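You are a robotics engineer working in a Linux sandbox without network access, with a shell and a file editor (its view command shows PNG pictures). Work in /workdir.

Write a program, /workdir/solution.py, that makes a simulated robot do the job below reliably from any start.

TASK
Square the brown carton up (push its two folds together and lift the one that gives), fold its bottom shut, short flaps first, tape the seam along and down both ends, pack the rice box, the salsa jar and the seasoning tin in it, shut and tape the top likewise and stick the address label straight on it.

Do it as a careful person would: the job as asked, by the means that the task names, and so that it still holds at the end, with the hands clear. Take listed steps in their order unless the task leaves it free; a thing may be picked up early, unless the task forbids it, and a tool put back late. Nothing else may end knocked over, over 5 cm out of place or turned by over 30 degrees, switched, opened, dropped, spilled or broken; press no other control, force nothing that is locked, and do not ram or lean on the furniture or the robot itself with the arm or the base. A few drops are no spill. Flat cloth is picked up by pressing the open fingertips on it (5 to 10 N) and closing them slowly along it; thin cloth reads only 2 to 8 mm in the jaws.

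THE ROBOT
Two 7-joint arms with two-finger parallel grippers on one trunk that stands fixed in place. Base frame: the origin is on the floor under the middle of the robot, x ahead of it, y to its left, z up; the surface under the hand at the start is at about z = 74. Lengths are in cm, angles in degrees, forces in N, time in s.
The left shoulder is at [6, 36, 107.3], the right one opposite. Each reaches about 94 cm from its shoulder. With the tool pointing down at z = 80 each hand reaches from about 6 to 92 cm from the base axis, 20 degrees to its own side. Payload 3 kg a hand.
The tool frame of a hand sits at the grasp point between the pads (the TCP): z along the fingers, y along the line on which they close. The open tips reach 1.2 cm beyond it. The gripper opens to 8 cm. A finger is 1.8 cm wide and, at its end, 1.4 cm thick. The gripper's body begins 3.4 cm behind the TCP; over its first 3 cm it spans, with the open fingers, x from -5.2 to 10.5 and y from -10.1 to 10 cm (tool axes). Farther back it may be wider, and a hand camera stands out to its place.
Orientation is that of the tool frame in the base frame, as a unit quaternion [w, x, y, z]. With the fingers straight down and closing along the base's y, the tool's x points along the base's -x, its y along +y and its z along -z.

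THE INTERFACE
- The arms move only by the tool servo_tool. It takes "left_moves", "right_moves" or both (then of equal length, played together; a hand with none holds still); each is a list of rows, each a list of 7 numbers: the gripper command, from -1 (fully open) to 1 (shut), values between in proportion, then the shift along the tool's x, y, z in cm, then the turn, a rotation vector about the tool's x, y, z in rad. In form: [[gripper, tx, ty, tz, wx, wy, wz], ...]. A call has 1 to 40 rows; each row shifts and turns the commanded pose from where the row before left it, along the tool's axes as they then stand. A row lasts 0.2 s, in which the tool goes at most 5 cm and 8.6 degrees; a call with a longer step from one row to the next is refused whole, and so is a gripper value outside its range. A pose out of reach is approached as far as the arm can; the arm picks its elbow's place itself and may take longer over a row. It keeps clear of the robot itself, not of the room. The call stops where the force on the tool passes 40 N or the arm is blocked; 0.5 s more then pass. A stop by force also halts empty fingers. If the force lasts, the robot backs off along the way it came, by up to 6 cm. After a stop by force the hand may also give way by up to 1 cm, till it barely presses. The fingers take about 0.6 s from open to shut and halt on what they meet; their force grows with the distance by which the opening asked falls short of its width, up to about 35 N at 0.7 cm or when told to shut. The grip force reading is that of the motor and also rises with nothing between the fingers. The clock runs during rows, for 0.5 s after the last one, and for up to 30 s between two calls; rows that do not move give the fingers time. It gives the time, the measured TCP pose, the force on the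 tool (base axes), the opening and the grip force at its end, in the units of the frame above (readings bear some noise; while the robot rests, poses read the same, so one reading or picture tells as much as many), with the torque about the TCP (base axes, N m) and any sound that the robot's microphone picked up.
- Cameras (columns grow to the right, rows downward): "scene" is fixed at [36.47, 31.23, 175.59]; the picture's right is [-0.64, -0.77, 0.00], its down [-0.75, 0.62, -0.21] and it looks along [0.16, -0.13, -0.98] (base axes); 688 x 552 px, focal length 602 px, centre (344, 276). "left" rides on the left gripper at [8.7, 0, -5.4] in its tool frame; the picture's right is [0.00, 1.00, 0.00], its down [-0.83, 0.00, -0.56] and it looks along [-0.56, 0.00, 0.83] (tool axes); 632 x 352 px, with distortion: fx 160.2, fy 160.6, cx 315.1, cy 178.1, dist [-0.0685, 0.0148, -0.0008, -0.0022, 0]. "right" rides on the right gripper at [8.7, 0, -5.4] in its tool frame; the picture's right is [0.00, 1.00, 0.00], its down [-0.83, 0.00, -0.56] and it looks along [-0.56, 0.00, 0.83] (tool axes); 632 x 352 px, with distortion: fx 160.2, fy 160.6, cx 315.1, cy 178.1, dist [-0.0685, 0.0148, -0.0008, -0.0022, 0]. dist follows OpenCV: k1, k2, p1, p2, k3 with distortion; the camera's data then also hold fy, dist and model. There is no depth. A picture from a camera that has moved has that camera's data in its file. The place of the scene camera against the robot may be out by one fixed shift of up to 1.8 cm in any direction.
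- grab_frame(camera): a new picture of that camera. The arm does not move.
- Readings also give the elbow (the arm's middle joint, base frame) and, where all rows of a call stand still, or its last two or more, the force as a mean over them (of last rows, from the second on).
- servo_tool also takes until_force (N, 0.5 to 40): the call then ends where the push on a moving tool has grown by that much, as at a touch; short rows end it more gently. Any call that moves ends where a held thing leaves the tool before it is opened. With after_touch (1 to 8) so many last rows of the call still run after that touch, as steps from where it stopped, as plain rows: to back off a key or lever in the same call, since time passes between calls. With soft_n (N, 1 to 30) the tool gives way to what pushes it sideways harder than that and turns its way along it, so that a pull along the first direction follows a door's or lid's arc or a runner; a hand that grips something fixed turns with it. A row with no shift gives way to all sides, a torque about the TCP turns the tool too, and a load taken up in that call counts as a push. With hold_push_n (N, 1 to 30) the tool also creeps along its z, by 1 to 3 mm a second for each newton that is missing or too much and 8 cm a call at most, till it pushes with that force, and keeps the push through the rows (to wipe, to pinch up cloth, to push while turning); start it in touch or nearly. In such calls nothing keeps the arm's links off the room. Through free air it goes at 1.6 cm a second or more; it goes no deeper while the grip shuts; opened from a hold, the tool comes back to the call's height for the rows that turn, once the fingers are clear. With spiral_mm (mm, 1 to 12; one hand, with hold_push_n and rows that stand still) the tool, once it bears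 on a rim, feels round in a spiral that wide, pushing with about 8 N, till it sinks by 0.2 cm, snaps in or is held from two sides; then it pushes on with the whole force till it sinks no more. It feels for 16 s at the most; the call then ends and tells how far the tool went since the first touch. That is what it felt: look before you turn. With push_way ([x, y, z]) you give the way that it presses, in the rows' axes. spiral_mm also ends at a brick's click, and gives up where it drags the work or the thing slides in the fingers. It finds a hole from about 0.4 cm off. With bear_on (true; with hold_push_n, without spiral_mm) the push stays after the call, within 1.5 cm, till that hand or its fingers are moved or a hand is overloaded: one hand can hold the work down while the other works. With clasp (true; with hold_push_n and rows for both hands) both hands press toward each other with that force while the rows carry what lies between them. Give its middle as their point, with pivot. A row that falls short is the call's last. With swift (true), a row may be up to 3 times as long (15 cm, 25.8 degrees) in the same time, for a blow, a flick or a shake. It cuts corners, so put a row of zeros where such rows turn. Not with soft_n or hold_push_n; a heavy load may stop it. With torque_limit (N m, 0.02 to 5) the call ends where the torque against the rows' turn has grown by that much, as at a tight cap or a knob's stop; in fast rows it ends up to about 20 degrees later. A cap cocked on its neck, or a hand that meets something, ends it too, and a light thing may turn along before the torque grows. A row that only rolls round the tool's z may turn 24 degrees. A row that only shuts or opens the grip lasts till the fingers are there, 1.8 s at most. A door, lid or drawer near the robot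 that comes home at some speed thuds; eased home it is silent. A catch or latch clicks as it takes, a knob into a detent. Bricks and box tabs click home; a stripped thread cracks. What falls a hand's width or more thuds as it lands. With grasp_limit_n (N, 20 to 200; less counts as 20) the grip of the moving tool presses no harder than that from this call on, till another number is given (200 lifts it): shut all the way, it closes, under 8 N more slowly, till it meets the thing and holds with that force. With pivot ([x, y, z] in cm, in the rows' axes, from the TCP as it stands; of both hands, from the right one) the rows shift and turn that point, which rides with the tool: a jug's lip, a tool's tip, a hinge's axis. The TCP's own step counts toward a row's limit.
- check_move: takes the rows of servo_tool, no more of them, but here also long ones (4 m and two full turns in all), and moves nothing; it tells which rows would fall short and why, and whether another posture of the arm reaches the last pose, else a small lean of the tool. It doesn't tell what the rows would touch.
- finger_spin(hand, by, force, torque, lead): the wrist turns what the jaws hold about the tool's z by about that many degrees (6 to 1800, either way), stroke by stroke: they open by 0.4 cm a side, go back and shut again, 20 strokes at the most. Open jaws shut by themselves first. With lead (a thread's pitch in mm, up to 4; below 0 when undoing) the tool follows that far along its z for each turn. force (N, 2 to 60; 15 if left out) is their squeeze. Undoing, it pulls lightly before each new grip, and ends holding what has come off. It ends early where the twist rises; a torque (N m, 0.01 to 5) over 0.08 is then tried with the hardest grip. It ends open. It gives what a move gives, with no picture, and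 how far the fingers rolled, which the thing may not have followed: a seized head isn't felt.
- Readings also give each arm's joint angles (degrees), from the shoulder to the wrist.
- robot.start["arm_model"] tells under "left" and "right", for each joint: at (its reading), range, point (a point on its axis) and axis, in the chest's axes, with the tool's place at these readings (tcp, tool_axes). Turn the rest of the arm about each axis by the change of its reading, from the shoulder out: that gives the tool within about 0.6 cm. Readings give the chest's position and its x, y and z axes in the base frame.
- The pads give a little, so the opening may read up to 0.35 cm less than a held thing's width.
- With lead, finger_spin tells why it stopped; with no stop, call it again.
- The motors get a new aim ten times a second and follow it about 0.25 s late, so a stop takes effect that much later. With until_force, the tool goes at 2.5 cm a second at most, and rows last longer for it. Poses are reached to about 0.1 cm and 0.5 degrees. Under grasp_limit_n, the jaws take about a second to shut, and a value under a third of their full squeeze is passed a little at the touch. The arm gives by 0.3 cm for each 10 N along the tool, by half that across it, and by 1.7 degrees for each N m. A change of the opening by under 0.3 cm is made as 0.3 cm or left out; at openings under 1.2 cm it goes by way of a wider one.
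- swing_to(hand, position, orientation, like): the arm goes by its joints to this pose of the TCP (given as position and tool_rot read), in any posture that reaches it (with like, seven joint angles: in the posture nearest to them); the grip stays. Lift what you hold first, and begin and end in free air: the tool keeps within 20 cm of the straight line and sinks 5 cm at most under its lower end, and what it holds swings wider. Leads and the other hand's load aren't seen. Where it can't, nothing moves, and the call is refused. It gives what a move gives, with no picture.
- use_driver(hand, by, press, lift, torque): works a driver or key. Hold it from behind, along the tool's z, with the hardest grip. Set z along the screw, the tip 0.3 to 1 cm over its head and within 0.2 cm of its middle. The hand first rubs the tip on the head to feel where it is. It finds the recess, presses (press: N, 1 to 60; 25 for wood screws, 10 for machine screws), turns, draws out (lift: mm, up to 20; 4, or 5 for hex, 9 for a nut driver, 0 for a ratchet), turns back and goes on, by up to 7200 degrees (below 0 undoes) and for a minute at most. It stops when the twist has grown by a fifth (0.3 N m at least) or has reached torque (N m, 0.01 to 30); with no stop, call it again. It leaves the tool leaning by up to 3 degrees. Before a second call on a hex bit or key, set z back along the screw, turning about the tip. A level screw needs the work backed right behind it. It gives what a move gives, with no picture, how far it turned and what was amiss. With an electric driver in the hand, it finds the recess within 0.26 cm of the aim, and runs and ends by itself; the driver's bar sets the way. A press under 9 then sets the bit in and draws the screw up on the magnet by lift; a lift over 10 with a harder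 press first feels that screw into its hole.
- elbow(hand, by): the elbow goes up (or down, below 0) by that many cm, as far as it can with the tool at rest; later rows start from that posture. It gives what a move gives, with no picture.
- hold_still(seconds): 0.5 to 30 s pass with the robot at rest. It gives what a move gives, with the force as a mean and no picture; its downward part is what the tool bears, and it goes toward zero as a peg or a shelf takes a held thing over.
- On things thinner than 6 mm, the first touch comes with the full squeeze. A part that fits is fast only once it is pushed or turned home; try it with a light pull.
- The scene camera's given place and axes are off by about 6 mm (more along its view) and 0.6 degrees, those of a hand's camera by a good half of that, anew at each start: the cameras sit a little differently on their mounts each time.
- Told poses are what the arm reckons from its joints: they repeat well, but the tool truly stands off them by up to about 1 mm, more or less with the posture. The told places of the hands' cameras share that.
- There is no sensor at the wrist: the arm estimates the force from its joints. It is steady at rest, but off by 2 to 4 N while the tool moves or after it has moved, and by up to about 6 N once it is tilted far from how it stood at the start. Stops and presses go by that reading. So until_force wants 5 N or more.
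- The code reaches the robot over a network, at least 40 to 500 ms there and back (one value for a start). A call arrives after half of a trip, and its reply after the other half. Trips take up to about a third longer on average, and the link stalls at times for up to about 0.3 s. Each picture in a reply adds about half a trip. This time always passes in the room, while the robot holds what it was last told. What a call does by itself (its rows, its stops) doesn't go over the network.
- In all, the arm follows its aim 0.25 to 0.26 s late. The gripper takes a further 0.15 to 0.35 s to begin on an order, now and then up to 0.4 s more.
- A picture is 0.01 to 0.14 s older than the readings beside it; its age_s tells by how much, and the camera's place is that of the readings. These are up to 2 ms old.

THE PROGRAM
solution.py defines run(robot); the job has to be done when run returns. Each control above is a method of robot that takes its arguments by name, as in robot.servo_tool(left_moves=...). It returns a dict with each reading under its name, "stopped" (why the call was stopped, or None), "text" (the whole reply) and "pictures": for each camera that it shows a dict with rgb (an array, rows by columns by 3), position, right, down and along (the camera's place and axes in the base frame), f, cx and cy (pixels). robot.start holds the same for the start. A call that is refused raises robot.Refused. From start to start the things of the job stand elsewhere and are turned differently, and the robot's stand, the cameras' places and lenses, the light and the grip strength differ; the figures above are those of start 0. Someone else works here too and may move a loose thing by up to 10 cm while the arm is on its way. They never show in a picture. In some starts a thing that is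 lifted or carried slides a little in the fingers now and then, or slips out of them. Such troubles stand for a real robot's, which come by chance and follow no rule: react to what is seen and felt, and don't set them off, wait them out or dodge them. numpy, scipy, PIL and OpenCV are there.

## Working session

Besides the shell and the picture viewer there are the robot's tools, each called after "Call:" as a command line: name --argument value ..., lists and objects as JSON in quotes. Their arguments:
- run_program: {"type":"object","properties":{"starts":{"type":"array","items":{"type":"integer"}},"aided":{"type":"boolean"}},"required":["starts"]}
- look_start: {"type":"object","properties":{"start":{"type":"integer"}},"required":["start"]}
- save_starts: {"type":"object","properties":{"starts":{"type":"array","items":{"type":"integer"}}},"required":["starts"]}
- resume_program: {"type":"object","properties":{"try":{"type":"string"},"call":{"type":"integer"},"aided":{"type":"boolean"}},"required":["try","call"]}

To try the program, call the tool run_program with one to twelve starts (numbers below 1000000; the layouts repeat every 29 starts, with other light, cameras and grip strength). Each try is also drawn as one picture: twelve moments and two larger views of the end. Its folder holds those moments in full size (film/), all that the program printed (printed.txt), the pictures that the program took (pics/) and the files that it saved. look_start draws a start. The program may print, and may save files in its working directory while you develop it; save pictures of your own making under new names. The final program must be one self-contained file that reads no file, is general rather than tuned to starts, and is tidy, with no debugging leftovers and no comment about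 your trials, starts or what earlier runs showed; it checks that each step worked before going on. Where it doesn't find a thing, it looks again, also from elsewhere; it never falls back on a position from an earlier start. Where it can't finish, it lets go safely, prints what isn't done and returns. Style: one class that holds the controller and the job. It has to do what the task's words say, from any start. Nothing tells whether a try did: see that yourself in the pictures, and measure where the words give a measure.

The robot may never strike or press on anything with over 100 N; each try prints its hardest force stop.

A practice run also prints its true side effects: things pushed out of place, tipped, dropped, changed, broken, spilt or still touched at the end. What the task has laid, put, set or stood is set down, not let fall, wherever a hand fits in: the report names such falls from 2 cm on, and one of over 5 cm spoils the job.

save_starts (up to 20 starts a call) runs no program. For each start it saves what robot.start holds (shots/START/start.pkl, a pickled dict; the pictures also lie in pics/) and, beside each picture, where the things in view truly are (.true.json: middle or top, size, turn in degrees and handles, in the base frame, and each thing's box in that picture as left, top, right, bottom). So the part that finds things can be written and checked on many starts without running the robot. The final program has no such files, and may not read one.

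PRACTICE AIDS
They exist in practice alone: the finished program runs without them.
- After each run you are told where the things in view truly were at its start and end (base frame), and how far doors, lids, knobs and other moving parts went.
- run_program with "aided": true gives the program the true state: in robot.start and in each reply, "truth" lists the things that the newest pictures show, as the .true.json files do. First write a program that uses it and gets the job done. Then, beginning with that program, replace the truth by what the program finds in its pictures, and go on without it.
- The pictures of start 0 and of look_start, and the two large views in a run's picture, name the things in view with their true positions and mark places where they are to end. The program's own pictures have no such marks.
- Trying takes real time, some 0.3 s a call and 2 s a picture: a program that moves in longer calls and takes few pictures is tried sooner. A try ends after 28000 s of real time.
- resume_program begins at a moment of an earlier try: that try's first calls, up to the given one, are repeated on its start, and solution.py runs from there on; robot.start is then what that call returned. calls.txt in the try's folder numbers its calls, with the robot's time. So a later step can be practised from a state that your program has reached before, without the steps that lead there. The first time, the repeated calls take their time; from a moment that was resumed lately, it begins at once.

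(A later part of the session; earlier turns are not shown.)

```bash
cd /workdir && cat src/d_job.py
```

```text
    # Seeing

    def snap(self, hand):
        picture = self.note(self.robot.grab_frame(camera=hand))["pictures"][hand]
        view = make_view(picture, self.pose(hand)[:3, :3] @ self.mounts[hand])
        return prepare_view(view, np.concatenate([self.robot_balls(each) for each in HANDS]))

    def look(self, centre, height=HIGH):
        """The views of both hands, from left and right above a point."""
        above = frame((*centre[:2], np.degrees(np.arctan2(centre[1], centre[0])) / 2), height)
        self.opening = {hand: OPEN for hand in HANDS}
        poses = {hand: above @ shift(-2.5, 20 * SIDE[hand]) @ turn(Y, 10) @ pointing(-Z, -X) for hand in HANDS}
        self.enter({hand: [self.gate(hand, pose)] for hand, pose in poses.items()}, self.obstacles())
        return [self.snap(hand) for hand in HANDS]

    def track(self, views, name, model=None, least=SEEN):
        """Bring a thing's place up to date if the views show it well enough, and tell whether they do."""
        model, old = model or name, self.places[name]
        place, merit = fit(views, model, [old])
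        if merit < WELL_SEEN:
            found = search(views, model, old, 22, self.obstacles(name))
            if found[1] > max(merit + 0.1, (SEEN + WELL_SEEN) / 2):
                place, merit = found
        if merit > least:
            period = 360 if name in ("gun", "label", "leaflet") else 180
            self.places[name] = np.array([*place[:2], old[2] + wrap(place[2] - old[2], period)])
        return merit > least

    def still_there(self, hands, name, model=None):
        """Look at a thing from where the hands are, and tell whether it is where it was."""
        before = self.places[name]
        seen = self.track([self.snap(hand) for hand in hands], name, model)
        return seen and np.linalg.norm((self.places[name] - before) * (1, 1, 0.05 * (name != "jar"))) < 1.5

    def survey(self):
        """Find all the things, looking from further places until each is seen well."""
        views, merits = [], {}
        for offset in ((0, 0), (0, 0), (-5, 22), (-5, -22), (10, 0)):
            centre = self.places.get("carton", (55, 5))[:2] + np.array(offset)
            views = views[-2:] + self.look(centre * min(1, 68 / np.linalg.norm(centre)))
            for name in ("carton", *THINGS) if "carton" in self.places else ("carton",):
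                if merits.get(name, 0) < WELL_SEEN:
                    place, merit = search(views, "flat" if name == "carton" else name, centre, 62, self.obstacles(name))
                    if merit > merits.get(name, SEEN):
                        self.places[name], merits[name] = place, merit
            if len(merits) > len(THINGS) and min(merits.values()) > (SEEN + WELL_SEEN) / 2:
                break
        missing = [name for name in ("carton", *THINGS) if name not in merits and name != "leaflet"]
        if missing:
            raise RuntimeError("not found: " + ", ".join(missing))
        views = self.look(self.places["carton"] * min(1, 68 / np.linalg.norm(self.places["carton"][:2])))
        self.track(views, "carton", "flat")
        self.places["carton"][2] += flat_turn(views, self.places["carton"])
        self.places["carton"][2] = wrap(self.places["carton"][2])
        self.table = table_of(views, {"flat" if name == "carton" else name: place for name, place in self.places.items()})

    def inspect(self, *states):
        """Look at the carton, and take the one of these states that it shows best."""
        views = self.look(self.places["carton"], max(HIGH, TABLE + 18 + max(bounds(each)[1][2] for each in states)))
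        self.state = max(states, key=lambda state: fit(views, state, [self.places["carton"]])[1])
        if not self.track(views, "carton", self.state):
            raise RuntimeError("the carton is not as it should be")
        for name in THINGS[1:]:
            if name in self.places:
                self.track(views, name, least=WELL_SEEN)
        return views

    # Choosing where to work

    def support(self, points):
        """How far the outermost of some points lies inside the table's edge."""
        return -(np.asarray(points)[..., :2] @ self.table[:, :2].T + self.table[:, 2]).max()

    def spots(self):
        """Places for the carton on the table, each with a first cost."""
        start, corners = self.places["carton"], box(both_ways(LONG), both_ways(WIDE), (0,))
        for place in box(range(40, 73, 2), range(-40, 31, 2), range(-48, 37, 6)):
            support = self.support(apply(frame(place), corners))
            if support > -3:
                yield place, (np.linalg.norm((place - start)[:2]) / 25 + abs(place[2] - start[2]) / 100
                              + (max(2 - support, 0) / 3) ** 2 + ((place[2] - 0.4 * (place[1] - 10)) / 14) ** 2)

    def too_near(self, place):
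        """The goods that a hand could not pick up beside the carton at a place."""
        room = [block(frame(place), (-25, -20, -1), (25, 20, 1))]
        return {name for name in GOODS if name in self.places and clearance(np.array([*self.places[name][:2], TABLE, 0]), room) < 0}

    def in_the_way(self, pose, task):
        return {name for name in GOODS if name in self.places and name not in task.without
                and clearance(placed(pose, task.balls), blocks_of(name, self.places[name])).min() < 0.6}

    def costs(self, penalty, place, tasks, carrying):
        """Rate a place step by step, for tasks in the carton's frame and for carrying it there."""
        reach = np.concatenate([np.linalg.norm(apply(frame(place), task.wrists[hand]) - self.arms[hand]["points"][1], axis=1)
                                for task in tasks for hand in HANDS])
        yield penalty + (max(reach.max() - 70, 0) / 3) ** 2 + (max(27 - reach.min(), 0) / 2) ** 2
        aside = self.too_near(place)
        cost = 3 * len(aside)
        for index, (pose, task) in enumerate(stages(place, tasks, carrying), 1):
            blocking = self.in_the_way(pose, task) - aside
            aside |= blocking
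            blocks = self.obstacles("carton", *task.without, *aside)
            cost += 3 * len(blocking) + crowding(clearance(placed(pose, task.balls), blocks).min(), 1.5)
            if index >= len(tasks) or cost >= UNFIT:
                yield cost
                cost = 0
        for pose, task in reversed(list(stages(place, tasks, carrying))):
            cost = self.effort(ways_of(task.script, pose), self.obstacles("carton", *task.without, *aside))
            yield cost / 2 + UNFIT * (cost > 10)

    def settle(self, *groups):
        """Choose among options (penalty, place, tasks, carrying), take goods out of the way, and carry the carton there."""
        _, place, tasks, carrying = self.choose(*(((option, self.costs(*option)) for option in group) for group in groups))
        chosen = list(stages(place, tasks, carrying))
        for name in sorted(self.too_near(place).union(*(self.in_the_way(*stage) for stage in chosen))):
            self.set_aside(name, place, np.concatenate([placed(pose, task.balls) for pose, task in chosen]))
        if carrying:
            self.carry(carrying().script, place)
        return tasks

    def choose(self, *groups):
        """The best option of the first group that has one."""
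        for options in groups:
            choice = cheapest(options)
            if choice is not None:
                return choice
        raise RuntimeError("there is no room for it within reach")

    # The carton

    def approach(self, script, pose=shift(z=TABLE)):
        """Play the first move of a script, which brings the hands near the carton."""
        self.enter(ways_of(script, pose), self.obstacles("carton"))
        self.play(script[:1], pose)
        place = self.places["carton"]
        if self.state == "flat" and not self.still_there(HANDS, "carton", "flat"):
            raise RuntimeError("the carton has been moved")
        self.places["carton"] = place       # it was measured better from above

    def perform(self, scripts, opening=OPEN):
        """Play that one of some scripts which suits the carton's place best."""
        pose, blocks = frame(self.places["carton"]), self.obstacles("carton")
        script = min(scripts, key=lambda each: self.effort(ways_of(each, pose), blocks, True))
        self.opening = {hand: opening for hand in HANDS}
        self.approach(script, pose)
        self.play(script[1:], pose)

    def carry(self, script, end):
        """Play a script that clasps the carton, if both hands then feel it between them."""
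        self.opening = {hand: OPEN for hand in HANDS}
        self.approach(script)
        self.play(script[1:2])
        free = self.force("left") - self.force("right")
        self.play(script[2:3])
        across = (self.aim["left"] - self.aim["right"])[:3, 3]
        if (self.force("left") - self.force("right") - free) @ across < 4 * np.linalg.norm(across):
            self.play(script[1::-1])
            raise RuntimeError("the hands do not feel the carton")
        try:
            self.play(script[3:-2])
        except RuntimeError:
            ways = ways_of(script[:-2])
            done = np.argmin([np.linalg.norm(pose - self.aim["left"]) for pose in ways["left"]])
            self.move({hand: way[done::-1] for hand, way in ways.items()}, 1, 5, jolts=2)
            raise
        self.places["carton"] = np.array(end)
        self.play(script[-2:])

    def square(self):
        start, zero = self.places["carton"], np.zeros(3)
        tasks = {lean: [task_of(squaring(lean)), task_of(turning(zero, zero, 1))] for lean in (0, 12)}
        stays = [(lean / 12, start, tasks[lean], None) for lean in tasks]

        def slides():
            clasps = sorted((sum(self.costs(abs(offset) / 7, start, [task_of(sliding(zero, zero, bearing, offset, 0))], None)),
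                             bearing, offset) for bearing in (0, 90, 180) for offset in (0, -7, 7))
            for (end, cost), (extra, *clasp), delay in itertools.product(self.spots(), clasps[:4], (0, 0.5)):
                if extra < UNFIT and (delay == 0 or abs(end[2] - start[2]) > 30):
                    yield cost + extra / 4, end, tasks[12], partial(carrying_task, sliding, "flat", start, end, *clasp, delay)

        script = self.settle(stays, slides())[0].script
        self.inspect("flat")
        self.perform([script], 4)

    def roll(self, quarter, choices):
        """Roll the carton by a quarter turn, to a place that suits one of some lists of tasks."""
        self.settle((cost, end, tasks, partial(carrying_task, turning, self.state, self.places["carton"], end, quarter))
                    for end, cost in self.spots() for tasks in choices)

    def upturn(self):
        tape = task_of(sum(taping(UPTURNED), []), ["gun"], GUN_BALLS)
        onward = task_of(turning(np.zeros(3), np.zeros(3), 2))
        self.roll(1, [[onward, task_of(script), tape] for script in either_way(folding_bottom())])

    def turn_over(self):
        tape = task_of(sum(taping(UPRIGHT), []), ["gun", *GOODS], GUN_BALLS)
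        last = task_of(turning(np.zeros(3), np.zeros(3), 3))
        self.roll(2 if self.state == "bottom taped" else 3,
                  [[last, task_of(spread), task_of(fold, GOODS), tape]
                   for fold, spread in zip(either_way(folding_top()), either_way(spreading()))])

    # The gun and the goods

    def grasp_options(self, name, hands, onward=None, leans=(0,)):
        """The options (hand, grasp, width, opening) of taking a thing, rated also for the way onward."""
        pose, blocks = frame(self.places[name]), self.obstacles(name)

        def grasp_costs(cost, hand, grasp, width, opening):
            way = stretch({hand: [shift(z=6) @ pose @ grasp, pose @ grasp]}, 1, 10)[hand]
            yield cost + np.linalg.norm(pose[:3, 3] - self.arms[hand]["points"][1]) / 15
            yield sum(crowding(gap + 0.5, 1.7) for gap in (clearance(hand_balls(way, opening), blocks).min(), (opening - width) / 2))
            yield self.effort({hand: way[[0, -1]]}, blocks)
            yield self.effort({hand: onward(grasp, width)}, self.obstacles(name, "carton")) if onward else 0

        for hand, (cost, grasp, width), room in itertools.product(hands, grasps(name, leans), (2.4, 1.4, 0.7)):
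            yield (hand, grasp, width, width + room), grasp_costs(cost, hand, grasp, width, width + room)

    def pick(self, name, *how):
        """Take a thing up in the way that suits best."""
        for _ in range(6):
            hand, grasp, width, opening = self.choose(self.grasp_options(name, *how))
            pose = frame(self.places[name]) @ grasp
            self.enter_alone(hand, [shift(z=8) @ pose, pose], opening, self.obstacles(name))
            if self.close_in(hand, name, grasp):
                self.grip(0, hand)
                if abs(self.width(hand) - width) < 0.6:
                    self.held = hand, name, self.places.pop(name), self.aim[hand], width
                    self.load[hand] = GUN_BALLS if name == "gun" else placed(np.linalg.inv(grasp), lattice(*bounds(name)))
                    self.go(hand, shift(z=2) @ self.aim[hand], step=1, rest=1)
                    self.go(hand, shift(z=9) @ self.aim[hand], step=2)
                    return hand, grasp, width
                self.grip(opening, hand)
            self.go(hand, at_height(self.aim[hand], TABLE + 24))
            self.track([self.snap(hand)], name)
        raise RuntimeError(f"the {name} could not be grasped")

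    def close_in(self, hand, name, grasp):
        """Lower the open hand round a thing, looking twice on the way. False if it is no longer there."""
        top = TABLE + bounds(name)[1][2] + TIP
        self.go(hand, at_height(frame(self.places[name]) @ grasp, top + 6), step=3, rest=1)
        if not self.still_there([hand], name):
            return False
        pose = frame(self.places[name]) @ grasp
        self.go(hand, at_height(pose, top + 1), step=3, rest=1)
        return self.still_there([hand], name) and not self.go(hand, pose, step=0.5, until_force=8)

    def holding(self):
        return self.held is not None and self.width(self.held[0]) > self.held[4] - 0.6

    def set_down(self, pose, room):
        """Bring the held thing above a pose of the hand, lower it until it stands, and let go."""
        hand, name, _, _, width = self.held
        above = shift(z=12 if name == "gun" else 20) @ pose
        self.enter({hand: [above, pose]}, self.obstacles("carton"))
        self.go(hand, above)
        if not self.holding():
            raise RuntimeError(f"the {name} has slipped out")
        self.go(hand, shift(z=2.5) @ pose, step=2.5, rest=2)
        if self.go(hand, shift(z=-0.4) @ pose, step=0.3, until_force=7):
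            self.go(hand, shift(z=0.15) @ self.aim[hand])
        self.grip(width + room, hand)
        self.held, self.load[hand] = None, ()
        self.go(hand, self.aim[hand] @ shift(z=-3), step=1)
        self.go(hand, shift(z=12) @ self.aim[hand])

    def put_back(self):
        _, name, place, pose, _ = self.held
        self.set_down(pose, 2.4)
        self.places[name] = place

    def set_aside(self, name, work, swept):
        """Move one of the goods to a free place on the table that is within reach and well away from the work."""
        here, blocks, leans = self.places[name], self.obstacles(name), (0, 35, -35)
        size, swept = np.linalg.norm(bounds(name)[1][:2]), swept[swept[:, 2] < TABLE + 15]
        shoulders = {hand: self.arms[hand]["points"][1, :2] for hand in HANDS}
        packers = [hand for hand in HANDS if np.linalg.norm(shoulders[hand] - work[:2]) < 78]
        hand = self.choose(*(self.grasp_options(name, hands, None, leans) for hands in (packers, HANDS)))[0]
        needed = [shoulders[each] for each in ([hand] if hand in packers else HANDS)]

        def spot_costs(place):
            reach = np.linalg.norm(place[:2] - needed, axis=1)
            yield (np.linalg.norm(place - here) / 30 + (max(42 - np.linalg.norm((place - work)[:2]), 0) / 6) ** 2
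                   + (max(reach.max() - 64, 32 - reach.min(), 0) / 5) ** 2 + crowding(self.support(place) - size - 1, 4))
            room = np.array([(*place[:2], TABLE + 3, size + 2), (*place[:2], TABLE + 20, 11)])
            yield crowding(clearance(room, blocks).min(), 6)
            yield crowding((np.linalg.norm(swept[:, :2] - place[:2], axis=1) - swept[:, 3]).min() - size, 6)

        spots = [np.array([x, y, here[2]]) for x in range(24, 91, 2) for y in range(-80, 81, 2)]
        place = self.choose((spot, spot_costs(spot)) for spot in spots)
        _, grasp, _ = self.pick(name, [hand], lambda grasp, _: [frame(place, z) @ grasp for z in (TABLE + 20, TABLE)], leans)
        self.set_down(frame(place) @ grasp, 2.4)
        self.places[name] = place

    def tape(self, hinge):
        parts, start = taping(hinge), self.places["carton"]
        tasks = [task_of(sum(parts, []), ["gun"], GUN_BALLS)]
        self.settle([(0, start, tasks, None)],
                    ((cost, end, tasks, partial(carrying_task, shoving, self.state, start, end, hinge)) for end, cost in self.spots()))
        if self.places["carton"] is not start:
            self.inspect(self.state)
        pose = frame(self.places["carton"])
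        self.pick("gun", ["right"])
        self.opening["left"], straight = OPEN, self.width("right")
        self.enter(ways_of(sum(parts, []), pose), self.obstacles("carton"))
        if self.width("right") > straight + 0.08:
            raise RuntimeError("the gun has turned in the fingers")
        self.play(parts[0], pose)
        offset = np.zeros(3)
        for part, direction, give in zip(parts[1:], (-pose[:3, 0], -Z, pose[:3, 0]), (0.15, 0.08, 0.2)):
            self.bear(direction, give, first=part is parts[1])
            offset += direction * (((self.aim["right"] - pose @ part[0][1][0][1])[:3, 3] - offset) @ direction)
            if part is parts[-1]:       # turning in the fingers, the gun has lowered its roller
                offset[2] += 7 * (self.width("right") - straight)
            self.play(part, pose, offset)
        self.put_back()

    def bear(self, direction, give, first):
        """Press the roller on a face, until the turning gun has spread the fingers so far at most.

        At first, press only until tape unrolls.
        """
        heard, width = len(self.sounds), self.width("right")
        self.feel("right", direction, 6.5, lambda: self.width("right") > width + give or (
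            first and any("rip" in sound for sound in self.sounds[heard:])))

    def taped(self, before, state):
        """Tell by sight whether tape runs along the seam and down both ends."""
        views, pose, top = self.inspect(state, before), frame(self.places["carton"]), bounds(state)[1][2]
        self.state = before
        if not shows_tape(views, pose, [(x, top) for x in np.linspace(-10.5, 10.5, 15)]):
            return False
        for end in (-1, 1):
            hand, _ = self.enter_best([[pose @ shift(end * LONG, 0, top + 9) @ turn(Z, yaw) @ shift(4 * end) @ pointing(-Z, end * X)]
                                       for yaw in (0, -45, 45)], OPEN)
            if not shows_tape([self.snap(hand)], pose, [(end * (LONG + SKIN), top - down) for down in (1.2, 2.2, 3.2)]):
                return False
        self.state = state
        return True

    def pack(self, name):
        def onward(grasp, width):
            end = frame(self.places["carton"]) @ stowing(name, grasp, width)
            return [shift(z=20) @ end, end]

        if cheapest(self.grasp_options(name, HANDS, onward)) is None:
            self.set_aside(name, self.places["carton"], placed(frame(self.places["carton"]), lattice(*bounds(self.state))))
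        _, grasp, width = self.pick(name, HANDS, onward)
        self.set_down(onward(grasp, width)[1], 1.2)

    def packed(self, name):
        self.inspect("spread")
        return name not in self.places

    # The label

    def stick_label(self):
        """Peel the label off its feeder by the overhang, and lay it on the carton from its far end on."""
        feeder, carton = frame(self.places["label"]), frame(self.places["carton"])

        def label_costs(hand, tilt, side):
            way, blocks = feeder @ peeling(tilt, side), self.obstacles("label")
            yield abs(tilt - 45) / 10 + crowding(clearance(hand_balls(way), blocks).min(), 1.5)
            yield self.effort({hand: way}, blocks)
            yield self.effort({hand: carton @ laying(side)}, self.obstacles("carton"))

        hand, tilt, side = self.choose((option, label_costs(*option))
                                       for option in itertools.product(HANDS, (37, 45, 53), (1, -1)))
        way = feeder @ peeling(tilt, side)
        self.enter_alone(hand, way, 4.6, self.obstacles("label"))
        self.go(hand, way[0], rest=1)
        if not self.still_there([hand], "label"):
            raise RuntimeError("the label is not where it was")
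        self.go(hand, way[1], step=1, rest=1)
        self.grip(0, hand)
        self.go(hand, *way[2:], step=0.7)
        self.load[hand] = [(0, 0, z, 3) for z in (4, 8)]
        way = carton @ laying(side)
        self.enter({hand: way}, self.obstacles("carton"))
        self.go(hand, way[0], rest=3)
        self.go(hand, *way[1:-3], step=0.5, rest=2)
        self.opening[hand], self.load[hand] = 1.4, ()
        self.go(hand, way[-3], rest=4)
        self.go(hand, *way[-2:], step=0.4)

    def label_place(self):
        """The label's place, if it is seen lying straight on the carton."""
        views, pose = self.inspect("top taped"), frame(self.places["carton"]) @ LABEL_PLACE
        place, merit = fit(views, "stuck label", [(*pose[:2, 3], self.places["carton"][2])])
        return place if merit > SEEN and abs(wrap(place[2] - self.places["carton"][2], 180)) < 10 else None

    def press_label(self):
        """Dab the label down all over; wiping would drag the carton along."""
        pose = frame(self.label_place(), TABLE + UPRIGHT + SKIN + TIP)
        hand, way = self.enter_best([[pose @ shift(x, 0, 1) @ pointing(-Z, side * X) for x in np.linspace(4.6, -4.6, 5)]
                                     for side in (1, -1)], 0)
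        for opening, spots in ((0, way), (4, way[::-1])):
            self.grip(opening, hand)
            for spot in spots:
                self.go(hand, spot, shift(z=-0.6) @ spot, step=1, rest=1)
                self.feel(hand, -Z, 7)
                self.go(hand, spot, step=1)

    # The job

    def let_go(self):
        """After a mishap, get both hands clear and put back what they hold."""
        for hand in HANDS:
            self.aim[hand] = self.pose(hand)
            self.shunned[hand].append(self.joints(hand))
        if self.held and not self.holding():
            hand, name, place, _, _ = self.held
            self.places[name] = np.array([*self.aim[hand][:2, 3], place[2]])
            self.held, self.load[hand] = None, ()
        for hand in HANDS:
            out = (self.aim[hand][:3, 3] - self.arms[hand]["points"][1]) * (1, 1, 0)
            for length in (0, 7):       # an arm that is folded up too far has to reach out before it can rise
                with contextlib.suppress(*self.troubles):
                    self.go(hand, shift(*length * out / np.linalg.norm(out)) @ self.aim[hand] @ shift(z=-2), step=1, jolts=2)
                    self.rise(hand)
                    break
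        if self.held:
            with contextlib.suppress(*self.troubles):
                self.put_back()

    def attempt(self, step, worked):
        """Do a step until it is seen to have worked; give the last trouble if it never does."""
        self.shunned = {hand: [] for hand in HANDS}
        for _ in range(4):
            trouble = "it does not look done"
            try:
                step()
            except self.troubles as error:
                trouble = str(error)
                self.let_go()
            with contextlib.suppress(*self.troubles):
                if worked():
                    return None
        return trouble

    def became(self, before, after):
        self.inspect(after, before)
        return self.state == after

    def steps(self):
        """The steps of the job: what each is, how it is done, and how it is checked."""
        def perform(script):
            return partial(self.perform, either_way(script))

        def became(*states):
            return partial(self.became, *states)

        return [("find the things", self.survey, lambda: self.table is not None),
                ("square the carton up", self.square, became("flat", "tall")),
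                ("stand it on its top", self.upturn, became("tall", "tube")),
                ("fold its bottom", perform(folding_bottom()), became("tube", "bottom folded")),
                ("tape its bottom", partial(self.tape, UPTURNED), partial(self.taped, "bottom folded", "bottom taped")),
                ("turn it on its side", self.turn_over, became("bottom taped", "on its side")),
                ("turn it upright", self.turn_over, became("on its side", "open")),
                ("spread its top flaps", perform(spreading()), became("open", "spread")),
                *((f"pack the {name}", partial(self.pack, name), partial(self.packed, name)) for name in GOODS),
                ("fold its top", perform(folding_top()), became("spread", "top folded")),
                ("tape its top", partial(self.tape, UPRIGHT), partial(self.taped, "top folded", "top taped")),
                ("lay the label on it", self.stick_label, lambda: self.label_place() is not None),
                ("press the label down", self.press_label, lambda: self.label_place() is not None)]

    def work(self):
        steps = self.steps()
        for index, (_, step, worked) in enumerate(steps):
            trouble = self.attempt(step, worked)
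            if trouble:
                print(f"Not done ({trouble}):", "; ".join(what for what, _, _ in steps[index:]))
                return


def run(robot):
    Packer(robot).work()
```

```bash
cd /workdir && cat src/c_motion.py
```

```text
class Packer:
    """The controller of the two arms, and the job."""

    def __init__(self, robot):
        self.robot = robot
        self.reading = robot.start
        self.sounds = []
        self.arms = {hand: self.arm_model(hand) for hand in HANDS}
        self.aim = {hand: self.pose(hand) for hand in HANDS}
        self.opening = {hand: OPEN for hand in HANDS}
        self.load = {hand: () for hand in HANDS}
        self.mounts = {hand: mount_error(robot.start["pictures"][hand], self.pose(hand)) for hand in HANDS}
        self.state = "flat"
        self.places = {}
        self.table = None
        self.held = None
        self.shunned = {hand: [] for hand in HANDS}
        self.troubles = RuntimeError, robot.Refused

    # Readings

    def note(self, reply):
        if "left_position" in reply:
            self.reading = reply
        self.sounds += [line for line in reply.get("text", "").splitlines() if line.startswith("heard")]
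        return reply

    def pose(self, hand):
        pose = shift(*self.reading[hand + "_position"])
        pose[:3, :3] = Rotation.from_quat(np.roll(self.reading[hand + "_tool_rot"], -1)).as_matrix()
        return pose

    def force(self, hand):
        return np.array(self.reading[hand + "_force"])

    def width(self, hand):
        return self.reading[hand + "_grip_width"]

    def joints(self, hand):
        return np.array(self.reading[hand + "_joint angles"], float)

    # Kinematics, for many postures at once

    def arm_model(self, hand):
        start = self.robot.start
        model = start["arm_model"][hand]
        chest = shift(*start["chest position"])
        chest[:3, :3] = np.array(start["chest axes"]).T
        tool = shift(*model["tcp"])
        tool[:3, :3] = Rotation.from_matrix(np.array(model["tool_axes"]).T).as_matrix()
        axes = np.array(model["axis"]) @ chest[:3, :3].T
        axes /= np.linalg.norm(axes, axis=1, keepdims=True)
        return {"zero": np.array(model["at"]), "range": np.array(model["range"]).T, "axes": axes,
                "points": apply(chest, model["point"]), "tool": chest @ tool,
                "cross": np.cross(np.eye(3), axes[:, None])}

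    def forward(self, hand, postures):
        """The tool's poses, and a point on each joint's axis and that axis."""
        arm = self.arms[hand]
        angles = (postures - arm["zero"])[:, :, None, None]
        steps = np.eye(3) + sin(angles) * arm["cross"] + (1 - cos(angles)) * (arm["cross"] @ arm["cross"])
        link = np.tile(np.eye(4), (len(postures), 1, 1))
        points, axes = np.empty((2, len(postures), 7, 3))
        for i in range(7):
            points[:, i] = link[:, :3, :3] @ arm["points"][i] + link[:, :3, 3]
            axes[:, i] = link[:, :3, :3] @ arm["axes"][i]
            link[:, :3, :3] = link[:, :3, :3] @ steps[:, i]
            link[:, :3, 3] = points[:, i] - link[:, :3, :3] @ arm["points"][i]
        return link @ arm["tool"], points, axes

    def inverse(self, hand, postures, goal, rounds=4):
        """Move the postures to a pose by the least turn of the joints, as the robot does."""
        for left in range(rounds, -1, -1):
            tool, points, axes = self.forward(hand, postures)
            spin = Rotation.from_matrix(goal[:3, :3] @ tool[:, :3, :3].transpose(0, 2, 1)).as_rotvec()
            error = np.c_[(goal[:3, 3] - tool[:, :3, 3]) / 100, spin]
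            miss = np.linalg.norm(error, axis=1)
            if not left or miss.max() < 1e-3:
                return postures, miss
            slopes = jacobian(tool, points, axes)
            square = slopes.transpose(0, 2, 1) @ slopes + 1e-4 * np.eye(6)
            change = (slopes @ np.linalg.solve(square, error[..., None]))[..., 0]
            change *= np.minimum(1, 0.4 / (np.abs(change).max(1, keepdims=True) + 1e-9))
            postures = np.clip(postures + np.degrees(change), *self.arms[hand]["range"])

    def arm_balls(self, hand, postures):
        """Balls that fill an arm from the shoulder to the wrist; the forearm bulges to one side."""
        tool, points, axes = self.forward(hand, postures.reshape(-1, 7))
        shoulder, elbow, wrist = points[:, 1], points[:, 3], points[:, 4]
        upper, fore, bulge = (-SIDE[hand] * axes[:, i] for i in (2, 4, 5))
        balls = [(shoulder + upper * length, 7.5) for length in (-10, 0, 12, 24)]
        balls += [(elbow + axes[:, 3] * out, 6.3) for out in (-5, 5)]
        balls += [(wrist - fore * back + bulge * out, radius) for back, out, radius in (
            (27, 0, 6.2), (19, 3, 5.8), (13, 8, 3.8), (7, 9, 3.8), (0, 7, 5.2), (0, 0, 5.2))]
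        balls += [(tool[:, :3, 3] - tool[:, :3, 2] * back, 4.7) for back in (17, 24)]
        balls = np.stack([np.c_[centre, np.full(len(centre), radius)] for centre, radius in balls], 1)
        return balls.reshape(postures.shape[:-1] + balls.shape[1:])

    def robot_balls(self, hand):
        return np.r_[self.arm_balls(hand, self.joints(hand)), hand_balls(self.pose(hand), self.width(hand))]

    # Planning

    def obstacles(self, *without):
        return [part for name, place in self.places.items() if name not in without
                for part in blocks_of(self.state if name == "carton" else name, place)]

    def seeds(self, hand, pose):
        """A spread of postures that reach a pose."""
        postures = np.random.default_rng(0).uniform((-100, -60, -100, 40, -130, -20, -170),
                                                    (100, 70, 100, 160, 130, 160, 100), (90, 7))
        postures, miss = self.inverse(hand, postures, pose, 25)
        postures = postures[miss < 3e-3]
        return postures[np.unique(np.round(postures / 20), axis=0, return_index=True)[1]]

    def rate(self, hand, postures, way, blocks):
        """Follow a filled way from each posture; give the costs and the joints along it."""
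        track, worst = [], np.zeros(len(postures))
        for pose in way:
            postures, miss = self.inverse(hand, postures, pose)
            track.append(postures)
            worst = np.maximum(worst, miss)
        track = np.stack(track, 1)
        low, high = self.arms[hand]["range"]
        margin = np.minimum(track - low, high - track)
        margin[..., 3] = np.minimum(track[..., 3] - 26, 180 - track[..., 3])
        arm = self.arm_balls(hand, track)
        balls = arm[:, :, 4:]
        gap = np.minimum(clearance(balls, blocks), balls[..., 2] - balls[..., 3] - TABLE)
        cost = 3 * (np.clip(1 - margin / 22, 0, None) ** 2).sum(-1) + crowding(gap.min(-1), 3)
        cost += crowding(np.linalg.norm((arm[:, :, 2] - arm[:, :, 8])[..., :3], axis=-1) - 18.3, 4)     # forearm to upper arm
        ease = np.linalg.svd(jacobian(*self.forward(hand, track.reshape(-1, 7))), compute_uv=False)[:, -1]
        cost += crowding(ease.reshape(cost.shape) - 0.04, 0.06)     # near a singularity the force reading is wrong
        cost += 0.5 * (np.clip(36 - SIDE[hand] * balls[:, :, :2, 1].mean(-1), 0, None) / 30) ** 2
        cost += 0.5 * (np.clip(130 - balls[:, :, :2, 2].mean(-1), 0, None) / 25) ** 2
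        for posture in self.shunned[hand]:
            cost += 3 * np.exp(-(np.abs(track - posture).max(-1) / 20) ** 2)
        return cost.max(1) + np.where(worst > 5e-3, UNFIT + 100 * worst, 0), track

    def gate(self, hand, pose):
        """The pose above all things from which a hand comes to a pose, drawn in if that is too far out."""
        pose = at_height(pose, max(HIGH, pose[2, 3]))
        out = pose[:3, 3] - 27 * pose[:3, 2] - self.arms[hand]["points"][1]
        spare = np.sqrt(max(66 ** 2 - out[2] ** 2, 0)) / np.hypot(*out[:2])
        return shift(*out[:2] * min(spare - 1, 0)) @ pose

    def postures(self, hand, way, blocks, transit):
        """The postures in which to begin a way: (cost, joints along the way, straight there)."""
        seeds = self.seeds(hand, way[0])
        if not len(seeds):
            return []
        penalty = np.zeros(len(seeds))
        if transit:
            here, others = self.gate(hand, self.aim[hand]), self.obstacles()
            now = self.inverse(hand, self.joints(hand)[None], here, 8)[0]
            sweep = now + np.linspace(0, 1, 12)[:, None] * (seeds[:, None] - now)
            tools = self.forward(hand, sweep.reshape(-1, 7))[0].reshape(len(seeds), -1, 4, 4)
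            balls = np.concatenate([hand_balls(tools, OPEN, self.load[hand]), self.arm_balls(hand, sweep)[:, :, 4:]], 2)
            penalty = 0.5 + np.abs(seeds - now).max(1) / 400 + crowding(clearance(balls, others).min((1, 2)), 4) / 2
            penalty += (stray(tools) / 2) ** 2
            lead = stretch({hand: [here, way[0]]}, 5, 12)[hand]
            cost, track = self.rate(hand, now, lead, others)
            cost += crowding(clearance(hand_balls(lead, OPEN, self.load[hand]), others).min(), 1)
            seeds, penalty = np.r_[track[:, -1], seeds], np.r_[np.maximum(cost - 2.5, 0), penalty]
        cost, track = self.rate(hand, seeds, way, blocks)
        cost += penalty
        return [(cost[i], track[i], transit and i == 0) for i in np.argsort(cost) if cost[i] < UNFIT]

    def plans(self, ways, blocks, transit=True):
        """The arms' postures for ways played together, best first: (cost, {hand: option})."""
        ways = stretch({hand: [self.gate(hand, way[0]), *way] for hand, way in ways.items()}, 6, 14)
        options = [[(*option, self.arm_balls(hand, option[1])[:, 2:]) for option in self.postures(hand, way, blocks, transit)]
                   for hand, way in ways.items()]
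        resting = [self.robot_balls(hand)[None] for hand in HANDS if transit and hand not in ways]
        gates = [hand_balls(way[:1], OPEN, self.load[hand]) for hand, way in ways.items()]
        near = crowding(apart(*gates) - 1.5, 3) if len(gates) > 1 else 0
        queue = sorted((near + sum(option[0] for option in choice), index, False, choice)
                       for index, choice in enumerate(itertools.product(*options)))
        while queue and queue[0][0] < UNFIT:
            cost, index, whole, choice = heapq.heappop(queue)
            bodies = [option[3] for option in choice] + resting
            if whole or len(bodies) == 1:
                yield cost, {hand: option[1:3] for hand, option in zip(ways, choice)}
            else:
                heapq.heappush(queue, (cost + crowding(apart(*bodies) - 2.5, 5), index, True, choice))

    def effort(self, ways, blocks, transit=False):
        return next(self.plans(ways, blocks, transit), [UNFIT])[0]

    # Motion

    def rows(self, ways, rest=0):
        rows = {}
        for hand, way in ways.items():
            steps = np.linalg.inv(way[:-1]) @ way[1:]
            steps = np.c_[steps[:, :3, 3], Rotation.from_matrix(steps[:, :3, :3]).as_rotvec()]
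            steps = np.r_[steps, np.zeros((rest, 6))]
            rows[hand + "_moves"] = np.c_[np.full(len(steps), 1 - 2 * self.opening[hand] / OPEN), steps].tolist()
        return rows

    def in_reach(self, ways):
        """Ask the robot whether it can follow the ways from its present postures."""
        count = len(next(iter(ways.values())))
        kept = np.unique(np.linspace(0, count - 1, 40).round().astype(int))
        rows = self.rows({hand: np.array([self.aim[hand], *np.array(way)[kept]]) for hand, way in ways.items()})
        misses = re.findall(r"short by ([\d.]+) cm and ([\d.]+) deg", self.robot.check_move(**rows)["text"])
        return all(float(length) < 0.5 and float(angle) < 3 for length, angle in misses)

    def move(self, ways, step=4.0, angle=8.0, rest=0, jolts=0, **options):
        """Play ways from the commanded poses on, a step in 0.2 s, going on after so many stops by force."""
        ways = stretch({hand: [self.aim[hand], *way] for hand, way in ways.items()}, step, angle)
        rows = self.rows(ways, rest)
        for first in range(0, len(next(iter(rows.values()))), 40):
            part = {name: moves[first:first + 40] for name, moves in rows.items()}
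            stopped = self.note(self.robot.servo_tool(**part, **options))["stopped"]
            if stopped:
                break
        for hand, way in ways.items():
            off, give = np.linalg.inv(way[-1]) @ self.pose(hand), 1 + np.linalg.norm(self.force(hand)) / 12
            if not stopped and (np.linalg.norm(off[:3, 3]) > give or np.trace(off[:3, :3]) < 1 + 2 * cos(6)):
                stopped = f"the {hand} hand fell short"
        for hand, way in ways.items():
            self.aim[hand] = self.pose(hand) if stopped else way[-1]
        row = re.search(r"row (\d+).*force", stopped or "")
        if row and jolts:
            left = {hand: way[min(first + int(row[1]), len(way) - 1):] for hand, way in ways.items()}
            return self.move(left, step / 2, angle, rest, jolts - 1)
        if stopped and "until_force" not in options:
            raise RuntimeError(stopped)
        return stopped

    def go(self, hand, *way, **options):
        return self.move({hand: way}, **options)

    def play(self, script, pose=shift(z=TABLE), offset=(0, 0, 0)):
        """Play a script in the frame of a pose, with the right hand's way shifted by an offset."""
        poses = {"left": pose, "right": shift(*offset) @ pose}
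        for step, pairs in script:
            here = [np.linalg.inv(poses[hand]) @ self.aim[hand] for hand in HANDS]
            ways = ways_of([(step, [here, *pairs])], np.eye(4))
            self.move({hand: poses[hand] @ way[1:] for hand, way in ways.items()}, step, 7, rest=2, jolts=1)

    def feel(self, hand, direction, force, enough=bool):
        """Go on in small steps until the hand pushes with a force, or until it is enough otherwise."""
        free = self.force(hand)
        for _ in range(22):
            self.go(hand, shift(*0.2 * direction) @ self.aim[hand], rest=1)
            if (free - self.force(hand)) @ direction > force or enough():
                return
        raise RuntimeError(f"the {hand} hand feels nothing")

    def grip(self, opening, *hands):
        self.opening.update({hand: min(opening, OPEN) for hand in hands})
        self.move({hand: [self.aim[hand]] for hand in hands}, rest=4)

    def rise(self, *hands):
        low = {hand: [self.gate(hand, self.aim[hand])] for hand in hands if self.aim[hand][2, 3] < HIGH - 0.5}
        if low:
            self.move(low)

    def enter(self, ways, blocks):
        """Bring the hands high above the beginnings of their ways, in postures that suit the ways."""
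        self.rise(*ways)
        refusal = "it is out of reach"
        gates = {hand: self.gate(hand, way[0]) for hand, way in ways.items()}
        for _, chosen in list(itertools.islice(self.plans(ways, blocks), 12)):
            try:
                for hand, (track, straight) in chosen.items():
                    if not straight:
                        self.swing(hand, gates[hand], track[0])
                self.move({hand: [gates[hand]] for hand in ways})
                if self.in_reach(ways):
                    return
            except self.troubles as error:
                refusal = str(error)
                if "force" in refusal:
                    break
        raise RuntimeError(refusal)

    def park(self, hand):
        self.enter({hand: [shift(36, 42 * SIDE[hand], HIGH + 3) @ pointing(-Z, -X)]}, self.obstacles())

    def enter_alone(self, hand, way, opening, blocks):
        self.park(OTHER[hand])
        self.opening[hand] = min(opening, OPEN)
        self.enter({hand: way}, blocks)

    def enter_best(self, ways, opening):
        """Bring either hand to the beginning of that one of some ways near the carton which suits it best."""
        blocks = self.obstacles("carton")
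        hand, way = min(itertools.product(HANDS, ways), key=lambda pair: self.effort(dict([pair]), blocks))
        self.enter_alone(hand, way, opening, blocks)
        self.go(hand, way[0], rest=1)
        return hand, way

    def swing(self, hand, pose, posture, halvings=2):
        """Go to a pose by the joints, in parts if the tool would stray too far from the straight line."""
        sweep = np.linspace(self.joints(hand), posture, 13)
        tools = self.forward(hand, sweep)[0]
        if halvings and stray(tools) > 0.7:
            tools[6, :3, 3] = tools[[0, -1], :3, 3].mean(0)
            middle = self.inverse(hand, sweep[6:7], tools[6], 10)[0]
            self.swing(hand, self.forward(hand, middle)[0][0], middle[0], halvings - 1)
            return self.swing(hand, pose, posture, halvings - 1)
        reply = self.note(self.robot.swing_to(
            hand=hand, position=pose[:3, 3].tolist(), like=posture.tolist(),
            orientation=np.roll(Rotation.from_matrix(pose[:3, :3]).as_quat(), 1).tolist()))
        self.aim[hand] = self.pose(hand) if reply["stopped"] else pose
        if reply["stopped"]:
            raise RuntimeError(reply["stopped"])
```

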